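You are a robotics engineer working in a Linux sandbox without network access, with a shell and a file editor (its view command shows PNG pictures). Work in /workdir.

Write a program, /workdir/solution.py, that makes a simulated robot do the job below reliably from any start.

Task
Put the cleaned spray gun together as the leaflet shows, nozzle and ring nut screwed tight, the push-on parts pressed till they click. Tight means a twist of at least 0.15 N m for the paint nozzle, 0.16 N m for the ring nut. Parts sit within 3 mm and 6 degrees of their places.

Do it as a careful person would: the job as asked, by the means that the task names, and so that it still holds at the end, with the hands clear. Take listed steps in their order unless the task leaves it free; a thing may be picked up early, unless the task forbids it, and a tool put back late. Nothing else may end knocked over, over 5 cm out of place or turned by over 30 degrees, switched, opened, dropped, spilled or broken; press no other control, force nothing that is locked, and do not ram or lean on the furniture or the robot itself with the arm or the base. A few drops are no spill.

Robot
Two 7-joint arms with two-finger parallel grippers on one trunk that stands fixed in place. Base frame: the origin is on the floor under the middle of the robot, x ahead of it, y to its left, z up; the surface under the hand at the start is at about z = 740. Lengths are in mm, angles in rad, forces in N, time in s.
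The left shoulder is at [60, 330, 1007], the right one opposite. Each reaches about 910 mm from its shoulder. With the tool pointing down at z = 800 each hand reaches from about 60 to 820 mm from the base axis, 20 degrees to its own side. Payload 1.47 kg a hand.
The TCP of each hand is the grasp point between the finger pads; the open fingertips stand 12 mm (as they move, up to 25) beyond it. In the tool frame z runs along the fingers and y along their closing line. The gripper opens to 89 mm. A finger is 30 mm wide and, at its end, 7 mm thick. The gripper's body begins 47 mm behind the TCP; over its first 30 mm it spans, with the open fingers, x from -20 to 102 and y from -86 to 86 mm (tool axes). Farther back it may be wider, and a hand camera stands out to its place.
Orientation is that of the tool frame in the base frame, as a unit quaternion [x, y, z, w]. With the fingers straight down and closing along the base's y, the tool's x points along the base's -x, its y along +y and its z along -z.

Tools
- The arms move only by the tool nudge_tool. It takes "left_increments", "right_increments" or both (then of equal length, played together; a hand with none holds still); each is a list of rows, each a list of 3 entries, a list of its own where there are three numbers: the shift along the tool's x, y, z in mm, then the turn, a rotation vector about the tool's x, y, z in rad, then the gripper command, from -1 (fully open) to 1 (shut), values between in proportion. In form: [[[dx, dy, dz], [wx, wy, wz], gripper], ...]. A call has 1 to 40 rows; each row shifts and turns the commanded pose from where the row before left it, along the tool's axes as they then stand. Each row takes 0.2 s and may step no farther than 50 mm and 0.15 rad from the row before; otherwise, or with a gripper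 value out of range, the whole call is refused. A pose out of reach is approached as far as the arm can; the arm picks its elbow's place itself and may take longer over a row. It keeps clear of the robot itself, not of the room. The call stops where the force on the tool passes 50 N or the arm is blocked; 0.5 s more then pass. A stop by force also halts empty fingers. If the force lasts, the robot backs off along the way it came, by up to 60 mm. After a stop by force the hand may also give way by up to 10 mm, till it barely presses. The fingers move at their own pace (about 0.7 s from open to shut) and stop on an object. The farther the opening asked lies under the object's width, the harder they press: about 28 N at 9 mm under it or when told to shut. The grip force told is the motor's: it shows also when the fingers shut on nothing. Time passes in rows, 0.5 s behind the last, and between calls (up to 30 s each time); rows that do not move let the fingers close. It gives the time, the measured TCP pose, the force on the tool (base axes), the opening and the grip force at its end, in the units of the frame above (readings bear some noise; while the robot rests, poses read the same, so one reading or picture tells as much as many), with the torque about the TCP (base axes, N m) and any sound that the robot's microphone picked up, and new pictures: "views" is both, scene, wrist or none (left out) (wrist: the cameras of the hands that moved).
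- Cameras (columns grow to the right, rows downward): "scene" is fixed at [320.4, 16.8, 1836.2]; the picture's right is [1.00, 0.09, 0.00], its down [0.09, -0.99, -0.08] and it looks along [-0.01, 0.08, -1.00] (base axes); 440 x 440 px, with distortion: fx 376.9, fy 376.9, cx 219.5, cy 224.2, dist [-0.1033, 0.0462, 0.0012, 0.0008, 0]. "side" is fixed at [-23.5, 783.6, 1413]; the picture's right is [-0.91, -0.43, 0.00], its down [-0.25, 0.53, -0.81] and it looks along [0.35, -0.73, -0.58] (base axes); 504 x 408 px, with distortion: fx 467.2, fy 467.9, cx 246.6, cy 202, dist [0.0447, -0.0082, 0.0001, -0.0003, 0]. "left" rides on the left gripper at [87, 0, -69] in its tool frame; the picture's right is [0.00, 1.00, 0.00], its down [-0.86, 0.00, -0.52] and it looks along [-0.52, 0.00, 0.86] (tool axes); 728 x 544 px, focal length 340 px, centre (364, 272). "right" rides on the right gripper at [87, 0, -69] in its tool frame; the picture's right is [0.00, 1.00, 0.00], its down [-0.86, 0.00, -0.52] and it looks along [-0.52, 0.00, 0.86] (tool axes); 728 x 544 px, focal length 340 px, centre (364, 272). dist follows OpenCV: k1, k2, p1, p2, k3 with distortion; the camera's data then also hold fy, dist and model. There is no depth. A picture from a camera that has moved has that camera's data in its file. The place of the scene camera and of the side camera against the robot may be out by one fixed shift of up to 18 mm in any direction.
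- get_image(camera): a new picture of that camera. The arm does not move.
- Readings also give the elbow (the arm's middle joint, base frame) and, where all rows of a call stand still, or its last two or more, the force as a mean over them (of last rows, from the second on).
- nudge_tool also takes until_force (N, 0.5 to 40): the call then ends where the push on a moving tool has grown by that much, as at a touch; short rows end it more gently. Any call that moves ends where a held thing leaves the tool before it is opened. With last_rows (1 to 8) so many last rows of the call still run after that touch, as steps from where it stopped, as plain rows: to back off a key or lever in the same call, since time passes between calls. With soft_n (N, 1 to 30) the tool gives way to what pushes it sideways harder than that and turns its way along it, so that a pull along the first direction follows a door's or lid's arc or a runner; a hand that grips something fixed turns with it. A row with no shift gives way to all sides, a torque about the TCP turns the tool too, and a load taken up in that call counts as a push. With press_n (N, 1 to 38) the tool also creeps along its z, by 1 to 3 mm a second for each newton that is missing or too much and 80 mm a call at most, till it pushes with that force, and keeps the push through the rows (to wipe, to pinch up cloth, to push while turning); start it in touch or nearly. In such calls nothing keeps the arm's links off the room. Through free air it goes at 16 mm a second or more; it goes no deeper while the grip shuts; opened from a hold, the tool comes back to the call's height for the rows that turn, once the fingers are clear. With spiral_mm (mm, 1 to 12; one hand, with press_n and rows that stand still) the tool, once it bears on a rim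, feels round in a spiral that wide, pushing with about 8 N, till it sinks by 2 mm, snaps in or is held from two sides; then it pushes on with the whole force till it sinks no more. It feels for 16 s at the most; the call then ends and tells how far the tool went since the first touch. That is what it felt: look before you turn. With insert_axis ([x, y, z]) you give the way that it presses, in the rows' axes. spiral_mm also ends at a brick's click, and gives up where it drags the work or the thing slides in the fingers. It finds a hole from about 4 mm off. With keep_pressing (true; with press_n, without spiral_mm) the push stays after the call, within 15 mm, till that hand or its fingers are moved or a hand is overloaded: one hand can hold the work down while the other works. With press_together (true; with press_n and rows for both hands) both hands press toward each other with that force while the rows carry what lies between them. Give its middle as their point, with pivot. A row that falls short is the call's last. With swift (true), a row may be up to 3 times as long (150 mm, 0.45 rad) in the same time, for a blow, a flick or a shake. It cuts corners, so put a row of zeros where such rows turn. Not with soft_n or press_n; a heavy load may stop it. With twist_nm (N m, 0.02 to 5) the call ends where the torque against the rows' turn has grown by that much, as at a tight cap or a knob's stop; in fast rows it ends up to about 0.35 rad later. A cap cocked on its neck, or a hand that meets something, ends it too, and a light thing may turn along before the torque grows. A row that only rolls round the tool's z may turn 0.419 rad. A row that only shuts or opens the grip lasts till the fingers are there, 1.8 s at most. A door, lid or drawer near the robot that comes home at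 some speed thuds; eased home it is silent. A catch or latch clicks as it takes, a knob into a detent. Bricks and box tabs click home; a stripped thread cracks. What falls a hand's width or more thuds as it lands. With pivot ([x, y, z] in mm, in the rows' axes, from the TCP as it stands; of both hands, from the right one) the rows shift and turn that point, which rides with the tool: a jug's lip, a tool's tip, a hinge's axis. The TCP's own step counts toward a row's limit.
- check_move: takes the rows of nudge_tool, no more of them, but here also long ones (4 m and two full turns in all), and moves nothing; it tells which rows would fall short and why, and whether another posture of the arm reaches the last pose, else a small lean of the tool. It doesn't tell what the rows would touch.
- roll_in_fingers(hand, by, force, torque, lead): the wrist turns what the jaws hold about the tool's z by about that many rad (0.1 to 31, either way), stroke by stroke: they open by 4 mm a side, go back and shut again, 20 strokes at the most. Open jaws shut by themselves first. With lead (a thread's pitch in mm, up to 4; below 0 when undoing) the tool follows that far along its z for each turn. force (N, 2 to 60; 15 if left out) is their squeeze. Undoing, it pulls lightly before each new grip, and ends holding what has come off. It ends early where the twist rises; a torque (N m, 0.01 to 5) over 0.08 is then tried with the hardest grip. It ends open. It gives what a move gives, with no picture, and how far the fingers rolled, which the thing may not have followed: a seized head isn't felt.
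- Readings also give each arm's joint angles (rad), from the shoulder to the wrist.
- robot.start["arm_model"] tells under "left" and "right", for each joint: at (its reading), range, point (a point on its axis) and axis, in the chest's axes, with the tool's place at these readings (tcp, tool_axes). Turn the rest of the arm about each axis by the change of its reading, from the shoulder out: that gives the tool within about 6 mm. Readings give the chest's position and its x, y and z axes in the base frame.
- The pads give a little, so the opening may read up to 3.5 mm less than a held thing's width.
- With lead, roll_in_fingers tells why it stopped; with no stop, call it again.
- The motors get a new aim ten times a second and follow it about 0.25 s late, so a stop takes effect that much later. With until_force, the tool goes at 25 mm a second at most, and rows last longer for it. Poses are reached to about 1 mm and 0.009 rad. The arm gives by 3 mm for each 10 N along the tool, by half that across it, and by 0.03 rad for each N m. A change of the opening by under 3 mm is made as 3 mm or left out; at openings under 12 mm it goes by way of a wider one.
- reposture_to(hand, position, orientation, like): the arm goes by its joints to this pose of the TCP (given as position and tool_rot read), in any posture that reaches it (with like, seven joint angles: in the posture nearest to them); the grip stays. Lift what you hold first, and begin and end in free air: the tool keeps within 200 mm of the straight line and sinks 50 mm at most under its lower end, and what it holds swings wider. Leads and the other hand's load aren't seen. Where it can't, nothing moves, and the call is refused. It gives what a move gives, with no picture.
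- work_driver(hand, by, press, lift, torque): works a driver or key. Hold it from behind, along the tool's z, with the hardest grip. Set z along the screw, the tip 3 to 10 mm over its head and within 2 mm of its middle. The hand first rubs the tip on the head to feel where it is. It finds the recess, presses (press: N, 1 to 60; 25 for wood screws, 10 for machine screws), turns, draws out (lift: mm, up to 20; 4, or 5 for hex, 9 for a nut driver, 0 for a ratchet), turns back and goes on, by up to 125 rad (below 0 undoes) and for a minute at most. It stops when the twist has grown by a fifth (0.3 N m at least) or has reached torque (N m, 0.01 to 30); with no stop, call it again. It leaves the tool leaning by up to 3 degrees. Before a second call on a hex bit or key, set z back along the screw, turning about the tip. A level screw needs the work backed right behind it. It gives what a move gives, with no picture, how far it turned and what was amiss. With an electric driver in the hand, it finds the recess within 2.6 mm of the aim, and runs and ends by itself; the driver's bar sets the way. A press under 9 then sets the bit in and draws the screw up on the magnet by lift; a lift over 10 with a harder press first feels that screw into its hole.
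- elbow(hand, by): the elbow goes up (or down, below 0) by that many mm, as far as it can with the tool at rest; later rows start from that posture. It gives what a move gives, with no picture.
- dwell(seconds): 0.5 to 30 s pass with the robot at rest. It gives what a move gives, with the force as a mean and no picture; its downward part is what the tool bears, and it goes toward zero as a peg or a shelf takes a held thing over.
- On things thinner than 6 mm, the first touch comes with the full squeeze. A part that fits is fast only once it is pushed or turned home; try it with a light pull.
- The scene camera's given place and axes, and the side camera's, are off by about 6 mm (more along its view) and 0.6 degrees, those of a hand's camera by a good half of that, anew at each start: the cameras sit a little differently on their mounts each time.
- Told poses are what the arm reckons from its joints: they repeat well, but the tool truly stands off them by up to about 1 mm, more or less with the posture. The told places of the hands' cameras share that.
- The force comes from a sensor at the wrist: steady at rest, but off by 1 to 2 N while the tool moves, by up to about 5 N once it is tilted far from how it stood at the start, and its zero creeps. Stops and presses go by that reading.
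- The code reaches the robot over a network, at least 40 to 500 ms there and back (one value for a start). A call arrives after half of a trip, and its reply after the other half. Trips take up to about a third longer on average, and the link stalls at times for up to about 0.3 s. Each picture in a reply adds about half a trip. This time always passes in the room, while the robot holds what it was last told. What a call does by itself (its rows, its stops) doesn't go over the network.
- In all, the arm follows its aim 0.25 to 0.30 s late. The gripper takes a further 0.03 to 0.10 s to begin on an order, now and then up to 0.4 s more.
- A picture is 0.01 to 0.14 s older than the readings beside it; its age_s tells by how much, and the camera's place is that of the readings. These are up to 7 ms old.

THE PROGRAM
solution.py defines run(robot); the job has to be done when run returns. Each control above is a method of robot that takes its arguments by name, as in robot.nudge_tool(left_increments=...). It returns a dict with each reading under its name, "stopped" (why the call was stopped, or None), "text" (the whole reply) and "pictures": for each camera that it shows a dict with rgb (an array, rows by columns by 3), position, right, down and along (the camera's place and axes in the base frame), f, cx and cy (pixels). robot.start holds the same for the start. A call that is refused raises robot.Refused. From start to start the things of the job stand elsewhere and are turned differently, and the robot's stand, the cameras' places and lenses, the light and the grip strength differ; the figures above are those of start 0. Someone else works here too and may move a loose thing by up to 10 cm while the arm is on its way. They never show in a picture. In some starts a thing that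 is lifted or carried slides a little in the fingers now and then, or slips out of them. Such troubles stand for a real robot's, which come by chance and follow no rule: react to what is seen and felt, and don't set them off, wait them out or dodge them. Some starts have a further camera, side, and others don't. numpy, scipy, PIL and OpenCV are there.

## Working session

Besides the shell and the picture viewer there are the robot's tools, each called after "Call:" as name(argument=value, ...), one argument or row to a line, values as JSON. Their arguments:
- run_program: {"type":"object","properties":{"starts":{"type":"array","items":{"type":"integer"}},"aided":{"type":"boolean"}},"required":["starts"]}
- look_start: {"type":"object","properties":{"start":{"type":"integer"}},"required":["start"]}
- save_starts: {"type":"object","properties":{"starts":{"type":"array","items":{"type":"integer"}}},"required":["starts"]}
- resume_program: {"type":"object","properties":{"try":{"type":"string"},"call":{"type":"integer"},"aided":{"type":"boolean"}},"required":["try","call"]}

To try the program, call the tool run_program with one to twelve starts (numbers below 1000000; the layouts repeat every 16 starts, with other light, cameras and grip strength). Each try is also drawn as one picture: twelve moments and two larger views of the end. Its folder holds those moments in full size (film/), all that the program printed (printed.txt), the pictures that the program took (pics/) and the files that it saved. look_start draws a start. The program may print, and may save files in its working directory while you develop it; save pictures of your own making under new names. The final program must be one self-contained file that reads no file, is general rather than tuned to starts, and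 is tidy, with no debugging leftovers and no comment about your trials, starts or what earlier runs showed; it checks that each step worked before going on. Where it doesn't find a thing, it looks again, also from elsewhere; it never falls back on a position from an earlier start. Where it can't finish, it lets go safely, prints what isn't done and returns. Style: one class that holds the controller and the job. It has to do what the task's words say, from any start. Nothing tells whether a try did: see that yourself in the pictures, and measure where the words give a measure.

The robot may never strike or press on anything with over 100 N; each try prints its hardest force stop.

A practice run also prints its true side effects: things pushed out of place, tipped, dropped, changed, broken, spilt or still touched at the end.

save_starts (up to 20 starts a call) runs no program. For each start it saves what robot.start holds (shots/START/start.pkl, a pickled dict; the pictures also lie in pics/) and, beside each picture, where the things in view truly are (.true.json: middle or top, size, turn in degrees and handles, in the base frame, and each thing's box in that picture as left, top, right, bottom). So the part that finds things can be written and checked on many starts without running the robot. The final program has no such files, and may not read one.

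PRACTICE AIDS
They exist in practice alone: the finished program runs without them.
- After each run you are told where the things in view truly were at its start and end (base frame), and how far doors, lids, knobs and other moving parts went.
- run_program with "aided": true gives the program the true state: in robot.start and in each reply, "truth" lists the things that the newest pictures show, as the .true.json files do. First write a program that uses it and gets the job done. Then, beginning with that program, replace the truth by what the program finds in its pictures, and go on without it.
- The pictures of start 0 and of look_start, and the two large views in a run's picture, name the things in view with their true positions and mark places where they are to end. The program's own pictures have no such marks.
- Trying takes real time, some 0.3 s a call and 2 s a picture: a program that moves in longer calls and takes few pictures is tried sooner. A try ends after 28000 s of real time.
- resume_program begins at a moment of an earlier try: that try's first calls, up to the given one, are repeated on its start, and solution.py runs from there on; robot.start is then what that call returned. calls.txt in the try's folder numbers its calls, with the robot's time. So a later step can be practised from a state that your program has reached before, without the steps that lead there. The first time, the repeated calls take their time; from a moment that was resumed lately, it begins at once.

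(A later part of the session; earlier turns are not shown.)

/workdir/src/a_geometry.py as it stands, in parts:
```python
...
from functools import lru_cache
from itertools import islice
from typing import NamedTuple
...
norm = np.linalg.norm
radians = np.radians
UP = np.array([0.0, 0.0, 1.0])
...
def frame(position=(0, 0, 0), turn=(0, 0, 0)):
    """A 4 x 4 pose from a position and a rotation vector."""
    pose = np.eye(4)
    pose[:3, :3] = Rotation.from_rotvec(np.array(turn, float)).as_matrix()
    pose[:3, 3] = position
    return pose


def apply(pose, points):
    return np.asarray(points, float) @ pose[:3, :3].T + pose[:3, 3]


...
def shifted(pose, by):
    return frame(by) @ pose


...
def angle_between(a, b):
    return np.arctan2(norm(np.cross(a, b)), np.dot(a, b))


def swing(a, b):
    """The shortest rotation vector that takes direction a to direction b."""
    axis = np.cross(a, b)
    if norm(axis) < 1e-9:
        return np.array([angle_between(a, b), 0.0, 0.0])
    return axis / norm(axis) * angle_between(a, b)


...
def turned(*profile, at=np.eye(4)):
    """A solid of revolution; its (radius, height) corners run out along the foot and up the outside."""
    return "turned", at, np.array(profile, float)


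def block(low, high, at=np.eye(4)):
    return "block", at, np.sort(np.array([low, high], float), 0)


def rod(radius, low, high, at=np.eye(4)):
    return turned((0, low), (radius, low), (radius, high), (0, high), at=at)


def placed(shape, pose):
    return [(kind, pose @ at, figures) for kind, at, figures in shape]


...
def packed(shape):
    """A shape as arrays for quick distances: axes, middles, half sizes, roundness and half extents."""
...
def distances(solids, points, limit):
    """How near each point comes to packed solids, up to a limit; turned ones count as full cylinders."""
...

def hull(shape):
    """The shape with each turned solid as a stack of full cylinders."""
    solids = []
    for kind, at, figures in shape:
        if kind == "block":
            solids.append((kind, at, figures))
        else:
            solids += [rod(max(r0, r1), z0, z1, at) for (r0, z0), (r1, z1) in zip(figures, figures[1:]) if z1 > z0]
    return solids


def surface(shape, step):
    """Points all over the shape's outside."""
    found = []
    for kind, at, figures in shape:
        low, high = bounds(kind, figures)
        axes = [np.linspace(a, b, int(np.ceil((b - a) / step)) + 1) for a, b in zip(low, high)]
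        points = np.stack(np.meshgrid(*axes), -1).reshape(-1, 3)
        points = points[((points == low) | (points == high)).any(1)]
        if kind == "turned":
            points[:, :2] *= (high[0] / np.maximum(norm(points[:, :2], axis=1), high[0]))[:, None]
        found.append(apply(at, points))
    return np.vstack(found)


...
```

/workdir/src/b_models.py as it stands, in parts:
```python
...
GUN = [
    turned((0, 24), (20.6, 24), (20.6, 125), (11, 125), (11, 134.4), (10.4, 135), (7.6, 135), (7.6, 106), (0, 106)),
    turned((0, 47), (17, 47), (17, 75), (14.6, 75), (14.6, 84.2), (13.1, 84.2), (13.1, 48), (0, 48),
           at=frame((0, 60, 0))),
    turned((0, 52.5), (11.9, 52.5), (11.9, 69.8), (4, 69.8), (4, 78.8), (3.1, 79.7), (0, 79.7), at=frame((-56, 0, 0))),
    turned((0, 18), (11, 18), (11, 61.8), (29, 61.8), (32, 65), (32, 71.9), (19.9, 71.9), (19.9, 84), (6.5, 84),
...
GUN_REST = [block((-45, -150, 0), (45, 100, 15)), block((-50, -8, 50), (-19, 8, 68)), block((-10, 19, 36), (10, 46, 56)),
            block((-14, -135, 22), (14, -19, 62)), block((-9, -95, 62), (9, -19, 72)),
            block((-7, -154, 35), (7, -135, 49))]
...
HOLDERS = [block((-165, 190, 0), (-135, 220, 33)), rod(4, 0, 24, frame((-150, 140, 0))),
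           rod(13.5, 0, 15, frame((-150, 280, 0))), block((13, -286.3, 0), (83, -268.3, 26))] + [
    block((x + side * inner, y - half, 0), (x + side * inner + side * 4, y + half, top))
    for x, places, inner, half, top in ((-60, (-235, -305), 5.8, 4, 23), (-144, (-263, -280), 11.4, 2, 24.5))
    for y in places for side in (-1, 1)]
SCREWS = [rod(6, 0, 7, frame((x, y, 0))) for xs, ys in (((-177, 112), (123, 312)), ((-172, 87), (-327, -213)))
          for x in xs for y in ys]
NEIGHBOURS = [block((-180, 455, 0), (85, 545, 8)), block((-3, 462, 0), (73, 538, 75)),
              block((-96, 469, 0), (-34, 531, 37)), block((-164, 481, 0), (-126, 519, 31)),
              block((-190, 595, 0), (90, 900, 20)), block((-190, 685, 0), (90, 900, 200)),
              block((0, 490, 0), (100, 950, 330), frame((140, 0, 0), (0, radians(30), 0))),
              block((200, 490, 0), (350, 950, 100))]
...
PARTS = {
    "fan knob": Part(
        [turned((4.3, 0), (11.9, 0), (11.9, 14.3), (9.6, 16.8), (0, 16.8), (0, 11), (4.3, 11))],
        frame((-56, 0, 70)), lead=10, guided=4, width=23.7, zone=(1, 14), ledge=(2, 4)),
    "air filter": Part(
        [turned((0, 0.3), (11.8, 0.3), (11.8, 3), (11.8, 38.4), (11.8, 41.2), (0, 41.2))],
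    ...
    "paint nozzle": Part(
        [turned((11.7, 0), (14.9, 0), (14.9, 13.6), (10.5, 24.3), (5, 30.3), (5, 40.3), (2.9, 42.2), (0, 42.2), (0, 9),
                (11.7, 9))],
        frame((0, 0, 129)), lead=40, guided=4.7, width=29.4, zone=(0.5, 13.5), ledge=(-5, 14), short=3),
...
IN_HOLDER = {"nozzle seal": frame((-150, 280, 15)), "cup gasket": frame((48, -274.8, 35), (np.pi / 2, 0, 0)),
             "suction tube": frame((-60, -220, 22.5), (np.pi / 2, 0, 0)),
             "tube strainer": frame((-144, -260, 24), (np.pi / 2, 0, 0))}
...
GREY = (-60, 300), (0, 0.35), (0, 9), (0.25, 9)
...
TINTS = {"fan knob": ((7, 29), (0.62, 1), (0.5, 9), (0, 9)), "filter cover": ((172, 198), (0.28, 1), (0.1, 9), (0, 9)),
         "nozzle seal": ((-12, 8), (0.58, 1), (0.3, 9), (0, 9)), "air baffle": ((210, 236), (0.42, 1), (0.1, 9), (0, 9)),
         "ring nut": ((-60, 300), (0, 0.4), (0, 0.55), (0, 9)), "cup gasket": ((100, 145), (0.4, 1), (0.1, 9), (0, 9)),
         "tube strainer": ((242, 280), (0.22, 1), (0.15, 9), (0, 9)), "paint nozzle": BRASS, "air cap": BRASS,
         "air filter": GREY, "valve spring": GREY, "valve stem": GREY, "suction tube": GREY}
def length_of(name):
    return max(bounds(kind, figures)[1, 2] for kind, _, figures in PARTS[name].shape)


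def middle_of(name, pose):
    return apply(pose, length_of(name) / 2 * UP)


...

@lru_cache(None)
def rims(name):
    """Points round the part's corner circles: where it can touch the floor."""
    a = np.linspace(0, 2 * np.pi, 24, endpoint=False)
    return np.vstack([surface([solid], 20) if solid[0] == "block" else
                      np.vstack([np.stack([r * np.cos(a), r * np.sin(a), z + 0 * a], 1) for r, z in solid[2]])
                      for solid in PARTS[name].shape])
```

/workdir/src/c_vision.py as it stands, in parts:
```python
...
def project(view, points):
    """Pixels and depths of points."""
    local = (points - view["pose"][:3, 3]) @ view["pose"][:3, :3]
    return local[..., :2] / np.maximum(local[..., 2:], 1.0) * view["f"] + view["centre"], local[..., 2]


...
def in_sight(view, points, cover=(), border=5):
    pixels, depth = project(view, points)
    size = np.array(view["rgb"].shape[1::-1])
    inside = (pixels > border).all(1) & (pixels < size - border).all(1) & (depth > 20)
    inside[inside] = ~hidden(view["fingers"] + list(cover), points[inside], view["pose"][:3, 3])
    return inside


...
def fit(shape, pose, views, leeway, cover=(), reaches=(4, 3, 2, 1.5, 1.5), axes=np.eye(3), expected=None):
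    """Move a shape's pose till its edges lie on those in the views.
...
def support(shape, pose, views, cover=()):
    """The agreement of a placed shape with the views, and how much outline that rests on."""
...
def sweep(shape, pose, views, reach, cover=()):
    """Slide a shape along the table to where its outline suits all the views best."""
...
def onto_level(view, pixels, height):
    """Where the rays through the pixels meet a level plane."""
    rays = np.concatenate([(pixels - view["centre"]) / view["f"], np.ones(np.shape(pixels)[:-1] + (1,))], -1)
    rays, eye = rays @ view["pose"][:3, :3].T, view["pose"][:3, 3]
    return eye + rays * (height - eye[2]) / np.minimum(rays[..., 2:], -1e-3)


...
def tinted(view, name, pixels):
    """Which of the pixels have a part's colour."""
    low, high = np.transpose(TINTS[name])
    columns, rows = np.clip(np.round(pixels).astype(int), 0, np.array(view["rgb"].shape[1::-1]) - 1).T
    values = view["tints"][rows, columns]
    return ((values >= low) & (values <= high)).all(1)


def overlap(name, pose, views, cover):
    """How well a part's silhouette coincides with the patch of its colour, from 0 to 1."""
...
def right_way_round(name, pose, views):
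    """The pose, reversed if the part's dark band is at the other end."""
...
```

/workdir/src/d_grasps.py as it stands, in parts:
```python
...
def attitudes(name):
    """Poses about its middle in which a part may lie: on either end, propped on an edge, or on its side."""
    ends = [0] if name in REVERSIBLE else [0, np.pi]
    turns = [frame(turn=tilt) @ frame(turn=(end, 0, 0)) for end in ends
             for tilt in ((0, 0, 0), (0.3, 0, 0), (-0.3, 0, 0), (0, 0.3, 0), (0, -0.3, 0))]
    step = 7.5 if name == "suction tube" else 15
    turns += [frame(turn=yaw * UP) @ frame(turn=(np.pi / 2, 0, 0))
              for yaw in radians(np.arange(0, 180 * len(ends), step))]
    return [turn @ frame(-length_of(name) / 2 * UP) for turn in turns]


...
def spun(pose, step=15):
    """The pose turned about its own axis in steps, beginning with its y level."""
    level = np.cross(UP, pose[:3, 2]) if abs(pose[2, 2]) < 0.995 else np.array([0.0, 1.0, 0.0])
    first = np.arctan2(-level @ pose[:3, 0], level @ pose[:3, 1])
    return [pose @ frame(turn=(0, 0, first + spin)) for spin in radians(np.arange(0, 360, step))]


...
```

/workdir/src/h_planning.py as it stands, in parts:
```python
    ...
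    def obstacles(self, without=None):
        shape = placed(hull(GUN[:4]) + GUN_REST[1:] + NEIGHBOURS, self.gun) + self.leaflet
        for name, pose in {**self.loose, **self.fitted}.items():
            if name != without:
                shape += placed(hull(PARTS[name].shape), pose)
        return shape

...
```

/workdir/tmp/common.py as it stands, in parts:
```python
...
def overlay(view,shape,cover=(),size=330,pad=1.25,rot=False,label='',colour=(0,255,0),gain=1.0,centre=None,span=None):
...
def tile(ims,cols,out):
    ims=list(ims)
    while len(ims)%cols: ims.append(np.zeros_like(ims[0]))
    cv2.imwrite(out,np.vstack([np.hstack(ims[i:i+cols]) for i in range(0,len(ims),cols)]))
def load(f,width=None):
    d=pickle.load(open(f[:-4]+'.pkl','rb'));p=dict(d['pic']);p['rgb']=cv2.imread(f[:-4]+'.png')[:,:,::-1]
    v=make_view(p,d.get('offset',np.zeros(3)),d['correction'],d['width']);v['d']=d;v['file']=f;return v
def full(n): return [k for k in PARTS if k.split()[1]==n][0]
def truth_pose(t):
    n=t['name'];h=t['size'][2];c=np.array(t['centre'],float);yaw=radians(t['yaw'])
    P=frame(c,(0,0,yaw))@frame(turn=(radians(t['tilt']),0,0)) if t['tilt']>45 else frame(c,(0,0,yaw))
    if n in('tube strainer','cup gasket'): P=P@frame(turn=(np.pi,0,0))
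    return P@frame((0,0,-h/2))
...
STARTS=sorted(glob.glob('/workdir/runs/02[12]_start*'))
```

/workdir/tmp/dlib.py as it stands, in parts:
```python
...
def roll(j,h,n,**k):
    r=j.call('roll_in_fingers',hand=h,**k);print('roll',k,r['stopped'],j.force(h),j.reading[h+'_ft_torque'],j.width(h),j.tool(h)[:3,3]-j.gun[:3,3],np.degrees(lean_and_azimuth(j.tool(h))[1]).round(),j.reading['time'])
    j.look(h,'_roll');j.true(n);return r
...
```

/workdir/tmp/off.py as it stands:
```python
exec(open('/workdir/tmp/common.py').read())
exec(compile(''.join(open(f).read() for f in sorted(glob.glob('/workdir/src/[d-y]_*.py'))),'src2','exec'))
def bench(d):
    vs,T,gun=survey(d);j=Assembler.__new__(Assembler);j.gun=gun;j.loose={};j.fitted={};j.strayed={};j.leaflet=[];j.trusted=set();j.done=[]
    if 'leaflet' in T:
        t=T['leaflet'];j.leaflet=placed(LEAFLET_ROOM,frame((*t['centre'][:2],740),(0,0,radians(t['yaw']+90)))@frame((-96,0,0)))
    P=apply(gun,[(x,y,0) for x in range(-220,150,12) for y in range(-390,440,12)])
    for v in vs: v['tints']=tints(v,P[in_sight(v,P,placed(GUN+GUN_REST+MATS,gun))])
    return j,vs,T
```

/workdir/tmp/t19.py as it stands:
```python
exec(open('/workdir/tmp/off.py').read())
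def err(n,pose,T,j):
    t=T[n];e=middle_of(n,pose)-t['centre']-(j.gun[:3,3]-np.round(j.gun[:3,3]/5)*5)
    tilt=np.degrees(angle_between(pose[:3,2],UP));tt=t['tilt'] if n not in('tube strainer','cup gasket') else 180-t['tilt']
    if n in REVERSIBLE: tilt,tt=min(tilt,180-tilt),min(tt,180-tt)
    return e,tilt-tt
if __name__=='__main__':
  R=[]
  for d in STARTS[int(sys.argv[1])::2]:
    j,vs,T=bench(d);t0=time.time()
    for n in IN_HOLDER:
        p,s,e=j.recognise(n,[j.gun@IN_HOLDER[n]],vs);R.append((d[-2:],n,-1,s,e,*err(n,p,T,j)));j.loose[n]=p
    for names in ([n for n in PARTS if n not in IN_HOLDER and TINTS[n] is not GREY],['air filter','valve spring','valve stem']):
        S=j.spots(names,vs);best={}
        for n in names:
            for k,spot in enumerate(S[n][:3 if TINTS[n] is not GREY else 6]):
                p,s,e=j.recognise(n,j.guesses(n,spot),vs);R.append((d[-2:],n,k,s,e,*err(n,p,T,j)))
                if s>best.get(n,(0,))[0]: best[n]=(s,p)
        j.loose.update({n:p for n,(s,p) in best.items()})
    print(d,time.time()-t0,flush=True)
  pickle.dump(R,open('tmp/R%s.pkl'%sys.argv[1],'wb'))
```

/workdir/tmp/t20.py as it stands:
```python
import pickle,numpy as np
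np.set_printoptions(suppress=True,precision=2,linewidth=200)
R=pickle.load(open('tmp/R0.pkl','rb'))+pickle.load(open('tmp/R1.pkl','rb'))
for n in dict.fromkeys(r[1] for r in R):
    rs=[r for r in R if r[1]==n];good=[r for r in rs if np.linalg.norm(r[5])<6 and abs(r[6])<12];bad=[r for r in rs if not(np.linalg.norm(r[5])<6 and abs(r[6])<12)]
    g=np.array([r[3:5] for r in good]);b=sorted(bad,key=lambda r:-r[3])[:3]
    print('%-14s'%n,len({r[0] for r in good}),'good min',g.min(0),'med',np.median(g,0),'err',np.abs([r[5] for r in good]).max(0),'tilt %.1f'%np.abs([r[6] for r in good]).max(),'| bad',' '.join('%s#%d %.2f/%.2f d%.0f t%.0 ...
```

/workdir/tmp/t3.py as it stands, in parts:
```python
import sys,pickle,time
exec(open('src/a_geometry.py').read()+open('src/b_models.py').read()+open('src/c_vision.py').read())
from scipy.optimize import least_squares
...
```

View /workdir/tmp/a.png

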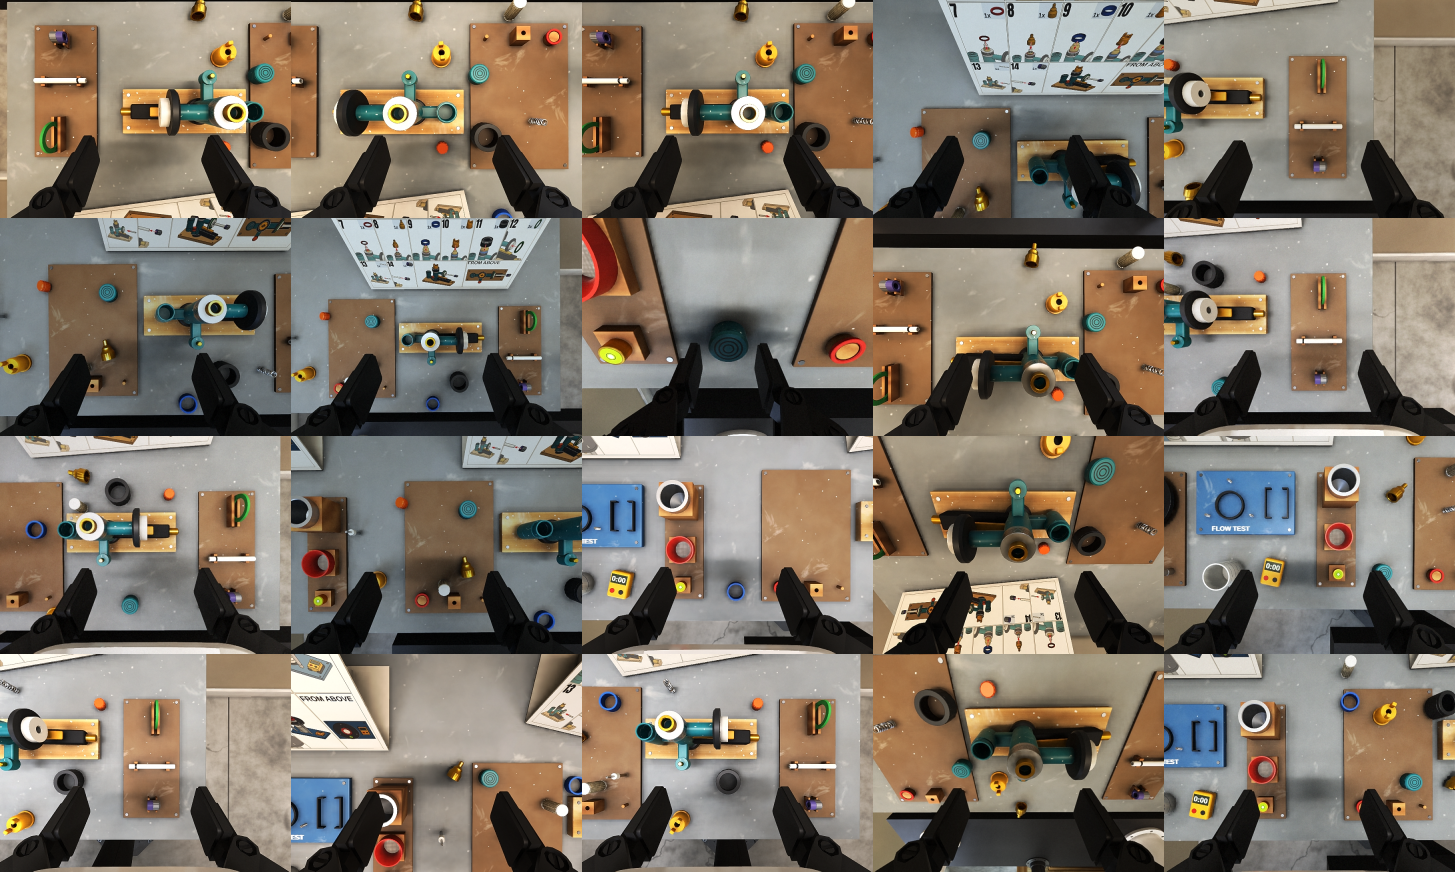

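```bash
cd /workdir && cat > tmp/t23.py <<'E'
exec(open('/workdir/tmp/off.py').read())
ims=[]
for i in (6,15,4):
    j,vs,T=bench(STARTS[i]);n='paint nozzle';c=np.array(T[n]['centre']);vv=sorted(vs,key=lambda v:norm(v['pose'][:2,3]-c[:2]))[:3]
    p=fit(PARTS[n].shape,truth_pose(T[n]),vv,(4,4,4,.1,.1,.1));ims.append(overlay(vv[0],placed(PARTS[n].shape,p),size=480))
for f in sorted(glob.glob('runs/01[45]*/my/*nozzle*.png'))[:3]:
    v=load(f);d=v['d'];n='paint nozzle'
    p=v['tool']@d['held'][1] if d['held'] else d['loose'].get(n)
    if p is not None: ims.append(overlay(v,placed(PARTS[n].shape,fit(PARTS[n].shape,p,[v],(2,2,1,.05,.05,.05))),size=480,gain=1.4))
tile(ims,3,'tmp/a.png')
E
python3 tmp/t23.py
```

```text
(no output)
```

View /workdir/tmp/a.png

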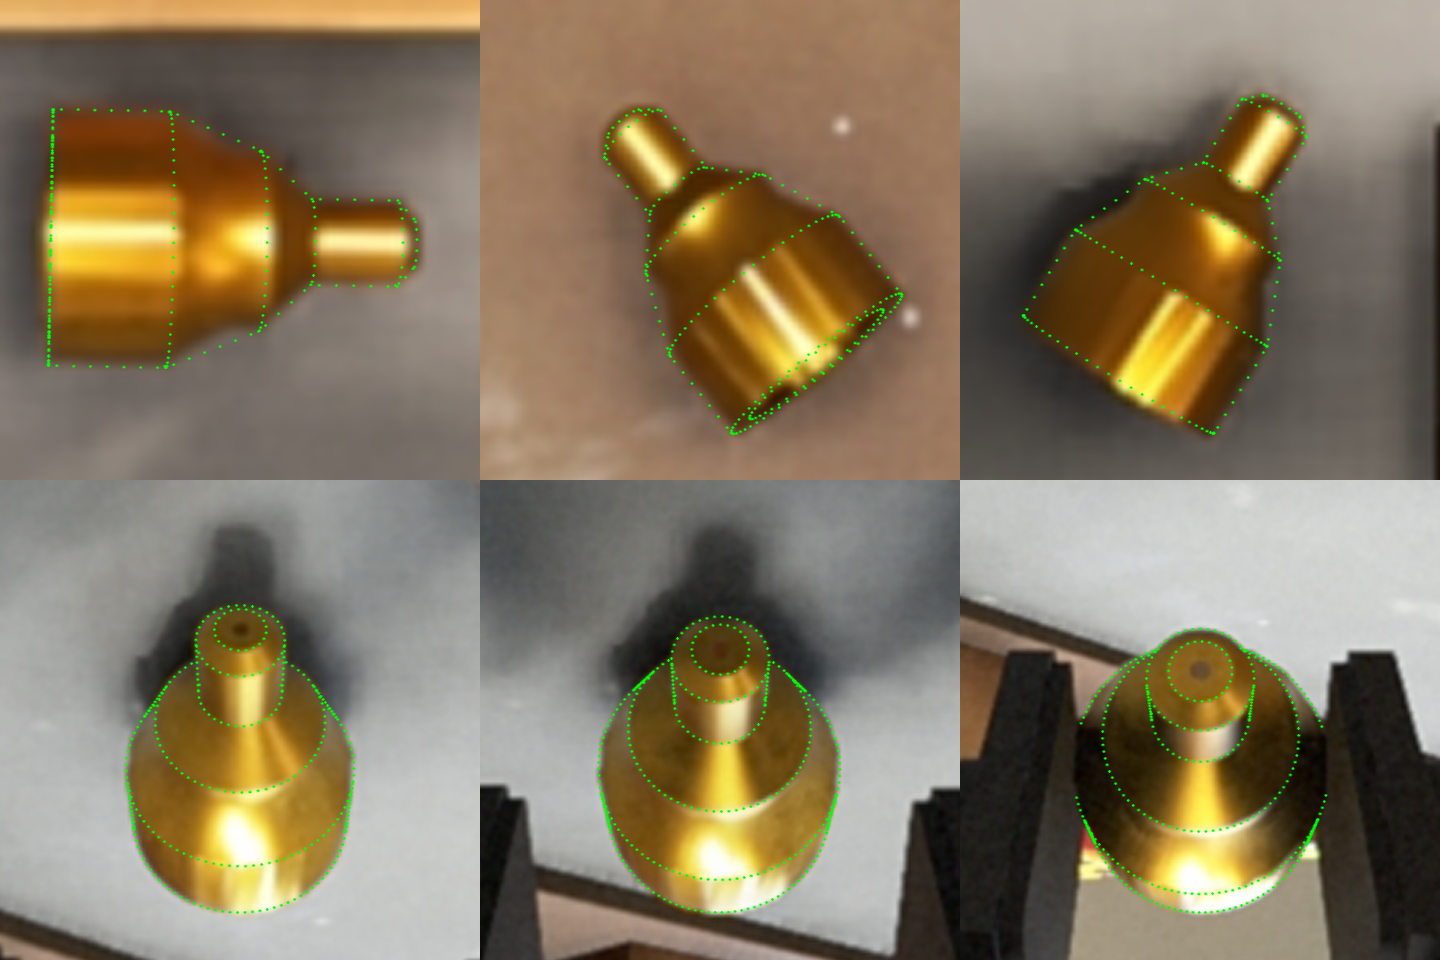

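```bash
cd /workdir && python3 - <<'E'
s=open('src/b_models.py').read()
s=s.replace('''[turned((11.7, 0), (14.9, 0), (14.9, 13.6), (10.5, 24.3), (5, 30.3), (5, 40.3), (2.9, 42.2), (0, 42.2), (0, 9),
                (11.7, 9))],''','''[turned((11.7, 0), (14.9, 0), (14.9, 13.8), (11.3, 20.3), (10.6, 24.3), (5, 30.3), (5, 40.3), (2.9, 42.2),
                (0, 42.2), (0, 9), (11.7, 9))],''')
open('src/b_models.py','w').write(s)
s=open('src/a_geometry.py').read()
s=s.replace('from itertools import islice','from itertools import combinations, islice, product')
open('src/a_geometry.py','w').write(s)
E
cat > src/g_finding.py <<'E'

    # ------------------------------------------------------------ finding the parts

    def cover(self, without=None):
        """What may hide a part."""
        shape = placed(GUN + GUN_REST[1:] + HOLDERS, self.gun)
        for name, pose in {**self.loose, **self.fitted}.items():
            if name != without:
                shape += placed(PARTS[name].shape, pose)
        return shape

    def at_rest(self, name, pose):
        """The nearest pose in which a part rests in its holder or on the floor, and how far that leaves it to tilt."""
        middle, axis = middle_of(name, pose), pose[:3, 2]
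        if name in IN_HOLDER:
            home = self.gun @ IN_HOLDER[name]
            along = home[:3, 2] * np.sign(axis @ home[:3, 2])
            if norm(middle - middle_of(name, home)) < 8 and angle_between(axis, along) < 0.25:
                spot = (*middle[:2], middle_of(name, home)[2])
                return frame(spot, swing(axis, along)) @ shifted(pose, -middle), 0.03 if name == "cup gasket" else 0.005
        floor = packed(self.floor())
        under = apply(pose, rims(name)) * (1, 1, 0) + (self.gun[2, 3] + 16) * UP
        even = np.ptp(distances(floor, under, 16)) < 1
        upright = abs(axis[2]) > np.cos(0.6 if even else 0.08)
        pose = frame(middle, swing(axis, np.sign(axis[2]) * UP) * upright) @ shifted(pose, -middle)
        gap = distances(floor, apply(pose, rims(name)), 10).min()
        return (shifted(pose, -gap * UP), 0.001 if upright else 0.05) if abs(gap) < 7 else (None, None)

    def locate(self, name, pose, views):
        """The pose of a part that lies about as given, and the views' support for it."""
        shape, cover = PARTS[name].shape, self.cover(name)
        if name == "air cap":
            pose = max(spun(pose, 10)[:18], key=lambda turned_pose: support(shape[1:], turned_pose, views)[0])
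        pose = fit(shape, pose, views, (4, 4, 1, 0.1, 0.1, 0.15), cover, (4, 3, 2))
        resting, tilt = self.at_rest(name, pose)
        if resting is None:
            pose = fit(shape, pose, views, (4, 4, 4, 0.15, 0.15, 0.15), cover)
        else:
            pose = fit(shape, resting, views, (4, 4, 0.1, tilt, tilt, 0.1), cover, (3, 2, 1.5))
        return pose, support(shape, pose, views, cover)[0]

    def spots(self, names, views):
        """For each part, the places on the bench at which the views agree best on its colour."""
        grid = np.stack(np.meshgrid(np.arange(-228, 350, 3.0), np.arange(-398, 560, 3.0), 16), -1)[:, :, 0]
        points = apply(self.gun, grid.reshape(-1, 3))
        cover = hull(self.cover(), 2) + placed(SCREWS + NEIGHBOURS, self.gun) + self.leaflet
        votes, voters = np.zeros((len(names), len(points))), np.full(len(points), 0.3)
        for view in views:
            weights = 1 - norm(points[:, :2] - view["pose"][:2, 3], axis=1) / 330
            near = np.flatnonzero(weights > 0)
            pixels = project(view, points[near])[0]
            seen = in_sight(view, onto_level(view, pixels, self.gun[2, 3] + 2), cover, 20)
            near, pixels = near[seen], pixels[seen]
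            voters[near] += weights[near]
            votes[:, near] += weights[near] * [tinted(view, name, pixels) for name in names]
        found = {}
        for name, shares in zip(names, votes / voters):
            size = max(PARTS[name].width, (PARTS[name].width + length_of(name)) / 2)
            shares = cv2.GaussianBlur(shares.reshape(grid.shape[:2]) ** 2, (0, 0), size / 9)
            least = max(0.004, shares.max() * (0.02 if TINTS[name] is GREY else 0.1))
            peaks = np.flatnonzero((shares == cv2.dilate(shares, np.ones((11, 11)))) & (shares > least))
            found[name] = points[peaks[np.argsort(-shares.ravel()[peaks])[:8]]]
        return found

    def guesses(self, name, spot):
        """The poses in which a part may lie about a spot."""
        floor, poses = packed(self.floor()), []
        for attitude in attitudes(name):
            pose = shifted(attitude, spot - apply(attitude, rims(name))[:, 2].min() * UP)
            for _ in range(3):
                pose = shifted(pose, -distances(floor, apply(pose, rims(name)), 30).min() * UP)
            poses.append(pose)
        return poses

    def recognise(self, name, guesses, views):
        """How well the nearest views show a part near one of the guesses, in outline and colour, and its pose."""
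        shape, middle = PARTS[name].shape, middle_of(name, guesses[0])
        cover = [solid for solid in self.cover(name) if distances(packed([solid]), middle[None], 110)[0] < 110]
        around = middle + surface([block((-12, -12, 12), (12, 12, 13))], 12)
        views = sorted(views, key=lambda view: norm(view["pose"][:2, 3] - middle[:2])
                       + 300 * (1 - in_sight(view, around, cover, 30).mean()))[:3]
        swept = [sweep(shape[:1], guess, views, 10 + length_of(name) / 8, cover) for guess in guesses]
        others = packed(self.obstacles(name)[len(hull(GUN[:4])):])
        found = [(0.0, guesses[0])]
        for guess, _ in sorted(swept, key=lambda item: -item[1])[:3] + swept[:1]:
            pose, score = self.locate(name, guess, views)
            pose = right_way_round(name, pose, views)
            if distances(others, apply(pose, rims(name)), 1).min() > -3:
                found.append((score + overlap(name, pose, views, cover) / 2 + 0.04 * (pose[2, 2] > 0.8), pose))
        return max(found, key=lambda item: item[0])
E
python3 - <<'E'
s=open('/workdir/src/a_geometry.py').read()
a=s.index('def hull(');b=s.index('def surface(')
s=s[:a]+'''def hull(shape, margin=0.0):
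    """The shape, grown by a margin, with each turned solid as a stack of full cylinders."""
    solids = []
    for kind, at, figures in shape:
        if kind == "block":
            solids.append(block(figures[0] - margin, figures[1] + margin, at))
        else:
            solids += [rod(max(r0, r1) + margin, z0 - margin, z1 + margin, at)
                       for (r0, z0), (r1, z1) in zip(figures, figures[1:]) if z1 > z0]
    return solids


'''+s[b:]
open('/workdir/src/a_geometry.py','w').write(s)
s=open('/workdir/tmp/t19.py').read()
s=s.replace("p,s,e=j.recognise(n,[j.gun@IN_HOLDER[n]],vs);","s,p=j.recognise(n,[j.gun@IN_HOLDER[n]],vs);e=0;").replace("p,s,e=j.recognise(n,j.guesses(n,spot),vs);","s,p=j.recognise(n,j.guesses(n,spot),vs);e=0;").replace("[:3 if TINTS[n] is not GREY else 6]","")
open('/workdir/tmp/t19.py','w').write(s)
E
(python3 tmp/t19.py 0 & python3 tmp/t19.py 1; wait) | tail -2; python3 tmp/t20.py | sed 's#/0.00##g'
```

```text
/workdir/runs/022_start31 31.196939945220947
/workdir/runs/022_start30 42.49647545814514
nozzle seal    16 good min [1.12 0.  ] med [1.16 0.  ] err [0.9  1.45 0.13] tilt 0.0 | bad 
cup gasket     16 good min [0.86 0.  ] med [0.97 0.  ] err [1.67 1.73 0.06] tilt 0.9 | bad 
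suction tube   16 good min [0.87 0.  ] med [1.19 0.  ] err [0.77 0.67 0.5 ] tilt 0.1 | bad 
tube strainer  16 good min [0.51 0.  ] med [0.58 0.  ] err [2.45 1.03 0.01] tilt 0.0 | bad 
fan knob       14 good min [0.98 0.  ] med [1.04 0.  ] err [1.13 2.59 1.38] tilt 2.8 | bad 28#0 1.09 d1 t-13; 19#0 0.91 d6 t15; 22#3 0.47 d159 t87;
filter cover   15 good min [0.99 0.  ] med [1.13 0.  ] err [3.67 1.72 0.45] tilt 0.0 | bad 28#0 1.03 d6 t20;
paint nozzle   14 good min [0.67 0.  ] med [0.77 0.  ] err [1.01 1.02 1.11] tilt 1.1 | bad 18#0 0.69 d333 t-71; 28#0 0.63 d180 t69; 19#0 0.62 d139 t-90;
air baffle     15 good min [1.04 0.  ] med [1.15 0.  ] err [1.13 0.98 0.95] tilt 1.0 | bad 25#0 0.94 d8 t10;
air cap        16 good min [0.94 0.  ] med [1.04 0.  ] err [0.76 1.25 0.33] tilt 3.4 | bad 30#1 0.48 d290 t16; 20#0 0.45 d183 t0; 22#0 0.45 d506 t0;
ring nut       16 good min [0.72 0.  ] med [0.82 0.  ] err [0.77 0.9  0.7 ] tilt 0.5 | bad 31#3 0.68 d151 t90; 31#4 0.65 d218 t90; 16#1 0.63 d366 t84;
air filter     13 good min [0.79 0.  ] med [0.94 0.  ] err [2.21 0.78 0.72] tilt 0.0 | bad 26#0 1.05 d9 t18; 18#0 0.85 d7 t19; 27#7 0.53 d243 t21;
valve spring   16 good min [0.6 0. ] med [0.74 0.  ] err [2.19 1.76 0.21] tilt 0.0 | bad 19#4 0.70 d112 t0; 30#2 0.62 d429 t0; 24#3 0.61 d531 t88;
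valve stem     16 good min [0.53 0.  ] med [0.81 0.  ] err [0.8  0.8  0.51] tilt 0.0 | bad 25#0 0.63 d261 t0; 16#2 0.62 d178 t0; 19#1 0.61 d112 t0;
```

```bash
cd /workdir && python3 - <<'E'
s=open('src/b_models.py').read()
a=s.index('@lru_cache(None)\ndef rims')
s=s[:a]+'''@lru_cache(None)
def skin(name):
    """Points all over a part."""
    a = np.linspace(0, 2 * np.pi, 48, endpoint=False)
    found = []
    for solid in PARTS[name].shape:
        if solid[0] == "block":
            found.append(surface([solid], 4))
            continue
        for corner, following in zip(solid[2], np.roll(solid[2], -1, 0)):
            rings = np.linspace(corner, following, int(norm(following - corner) / 4) + 1, endpoint=False)
            found += [np.stack([r * np.cos(a), r * np.sin(a), z + 0 * a], 1) for r, z in rings if r > 0]
    return np.vstack(found)


def rests(name, pose, floor):
    """Whether a part touches a packed floor all round the point under its middle."""
    points = apply(pose, skin(name))
    touching = (points - middle_of(name, pose))[distances(floor, points, 2) < 1.2]
    a = np.linspace(0, 2 * np.pi, 16, endpoint=False)
    return len(touching) > 0 and (touching[:, :2] @ [np.cos(a), np.sin(a)]).max(0).min() > -0.2 * length_of(name) - 1
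'''
s=s.replace("> -0.2 * length_of(name) - 1","> -slack").replace('''    a = np.linspace(0, 2 * np.pi, 16, endpoint=False)
    return len''','''    a = np.linspace(0, 2 * np.pi, 16, endpoint=False)
    slack = 1 + 0.22 * length_of(name) * (abs(pose[2, 2]) < 0.7)
    return len''')
open('src/b_models.py','w').write(s)
s=open('src/d_grasps.py').read()
s=s.replace('''    turns += [frame(turn=yaw * UP) @ frame(turn=(np.pi / 2, 0, 0))
              for yaw in radians(np.arange(0, 180 * len(ends), step))]
''','''    dips = {"paint nozzle": (0, 0.45), "valve stem": (-0.15, 0.2)}.get(name, (0,))
    turns += [frame(turn=yaw * UP) @ frame(turn=(np.pi / 2 + dip, 0, 0))
              for yaw in radians(np.arange(0, 180 * len(ends), step)) for dip in dips]
''')
open('src/d_grasps.py','w').write(s)
s=open('src/g_finding.py').read()
a=s.index('    def at_rest');b=s.index('    def spots')
s=s[:a]+'''    def resting_poses(self, name, pose):
        """Yield poses near one in which a part may rest, each with the tilt that it leaves open."""
        middle, axis = middle_of(name, pose), pose[:3, 2]

        def set_along(direction):
            return frame(middle, swing(axis, direction * np.sign(axis @ direction))) @ shifted(pose, -middle)

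        if name in IN_HOLDER:
            home = self.gun @ IN_HOLDER[name]
            miss = middle_of(name, home) - middle
            if norm(miss) < 8 and abs(axis @ home[:3, 2]) > 0.97:
                yield shifted(set_along(home[:3, 2]), miss * UP), 0.03 if name == "cup gasket" else 0.005
                return
        for way, tilt in [(set_along(UP), 0.001)] * int(abs(axis[2]) > 0.8) + [(pose, 0.1)]:
            gap = distances(packed(self.floor()), apply(way, skin(name)), 10).min()
            if abs(gap) < 7:
                yield shifted(way, -gap * UP), tilt

    def locate(self, name, pose, views):
        """The pose of a part that lies about as given, and the views' support for it, less if it couldn't rest so."""
        shape, cover, floor = PARTS[name].shape, self.cover(name), packed(self.floor())
        if name == "air cap":
            pose = max(spun(pose, 10)[:18], key=lambda turned_pose: support(shape[1:], turned_pose, views)[0])
        pose = fit(shape, pose, views, (4, 4, 1, 0.1, 0.1, 0.15), cover, (4, 3, 2))
        found = []
        for resting, tilt in self.resting_poses(name, pose):
            resting = fit(shape, resting, views, (4, 4, 0.1, tilt, tilt, 0.1), cover, (3, 2, 1.5))
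            doubt = 0 if tilt < 0.1 else 0.03 * (abs(resting[2, 2]) > 0.8) + 0.12 * (not rests(name, resting, floor))
            found.append((resting, support(shape, resting, views, cover)[0] - doubt))
        if not found:
            pose = fit(shape, pose, views, (4, 4, 4, 0.15, 0.15, 0.15), cover)
            found.append((pose, support(shape, pose, views, cover)[0] - 0.1))
        return max(found, key=lambda item: item[1])

'''+s[b:]
open('src/g_finding.py','w').write(s)
E
sed -i 's/rims(name)/skin(name)/g' src/*.py; (python3 tmp/t19.py 0 & python3 tmp/t19.py 1; wait) | tail -2; python3 tmp/t20.py | sed 's#/0.00##g'
```

```text
/workdir/runs/022_start30 38.838613748550415
/workdir/runs/022_start31 35.21472716331482
nozzle seal    16 good min [1.12 0.  ] med [1.16 0.  ] err [0.9  1.45 0.13] tilt 0.0 | bad 
cup gasket     16 good min [0.86 0.  ] med [0.97 0.  ] err [1.67 1.73 0.06] tilt 0.9 | bad 
suction tube   16 good min [0.87 0.  ] med [1.19 0.  ] err [0.77 0.67 0.5 ] tilt 0.1 | bad 
tube strainer  16 good min [0.51 0.  ] med [0.59 0.  ] err [2.45 1.03 0.01] tilt 0.0 | bad 
fan knob       14 good min [0.98 0.  ] med [1.05 0.  ] err [1.13 2.59 0.44] tilt 1.9 | bad 28#0 0.99 d2 t-27; 19#0 0.84 d10 t0; 16#2 0.48 d119 t85;
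filter cover   16 good min [0.99 0.  ] med [1.14 0.  ] err [3.67 1.72 0.58] tilt 0.0 | bad 
paint nozzle   16 good min [0.67 0.  ] med [0.77 0.  ] err [1.02 1.03 1.11] tilt 3.0 | bad 17#1 0.62 d595 t-105; 19#0 0.62 d139 t-90; 16#0 0.58 d113 t-90;
air baffle     15 good min [1.04 0.  ] med [1.15 0.  ] err [1.13 0.98 0.92] tilt 0.4 | bad 25#0 0.97 d7 t0;
air cap        16 good min [0.94 0.  ] med [1.03 0.  ] err [0.75 1.25 0.34] tilt 3.4 | bad 20#0 0.46 d183 t0; 22#0 0.44 d506 t0; 18#1 0.44 d334 t-12;
ring nut       16 good min [0.72 0.  ] med [0.81 0.  ] err [0.77 0.9  0.7 ] tilt 0.5 | bad 31#3 0.57 d151 t90; 31#4 0.53 d218 t90; 16#1 0.51 d366 t84;
air filter     14 good min [0.79 0.  ] med [0.93 0.  ] err [2.21 0.85 0.72] tilt 4.5 | bad 18#0 0.82 d7 t19; 27#7 0.51 d243 t22; 22#1 0.48 d494 t19;
valve spring   16 good min [0.6 0. ] med [0.74 0.  ] err [2.19 1.76 0.21] tilt 2.6 | bad 19#4 0.70 d112 t0; 26#2 0.63 d611 t7; 30#2 0.62 d429 t0;
valve stem     16 good min [0.53 0.  ] med [0.81 0.  ] err [0.8  0.8  0.51] tilt 0.0 | bad 25#0 0.63 d261 t0; 16#2 0.62 d178 t0; 19#1 0.61 d112 t0;
```

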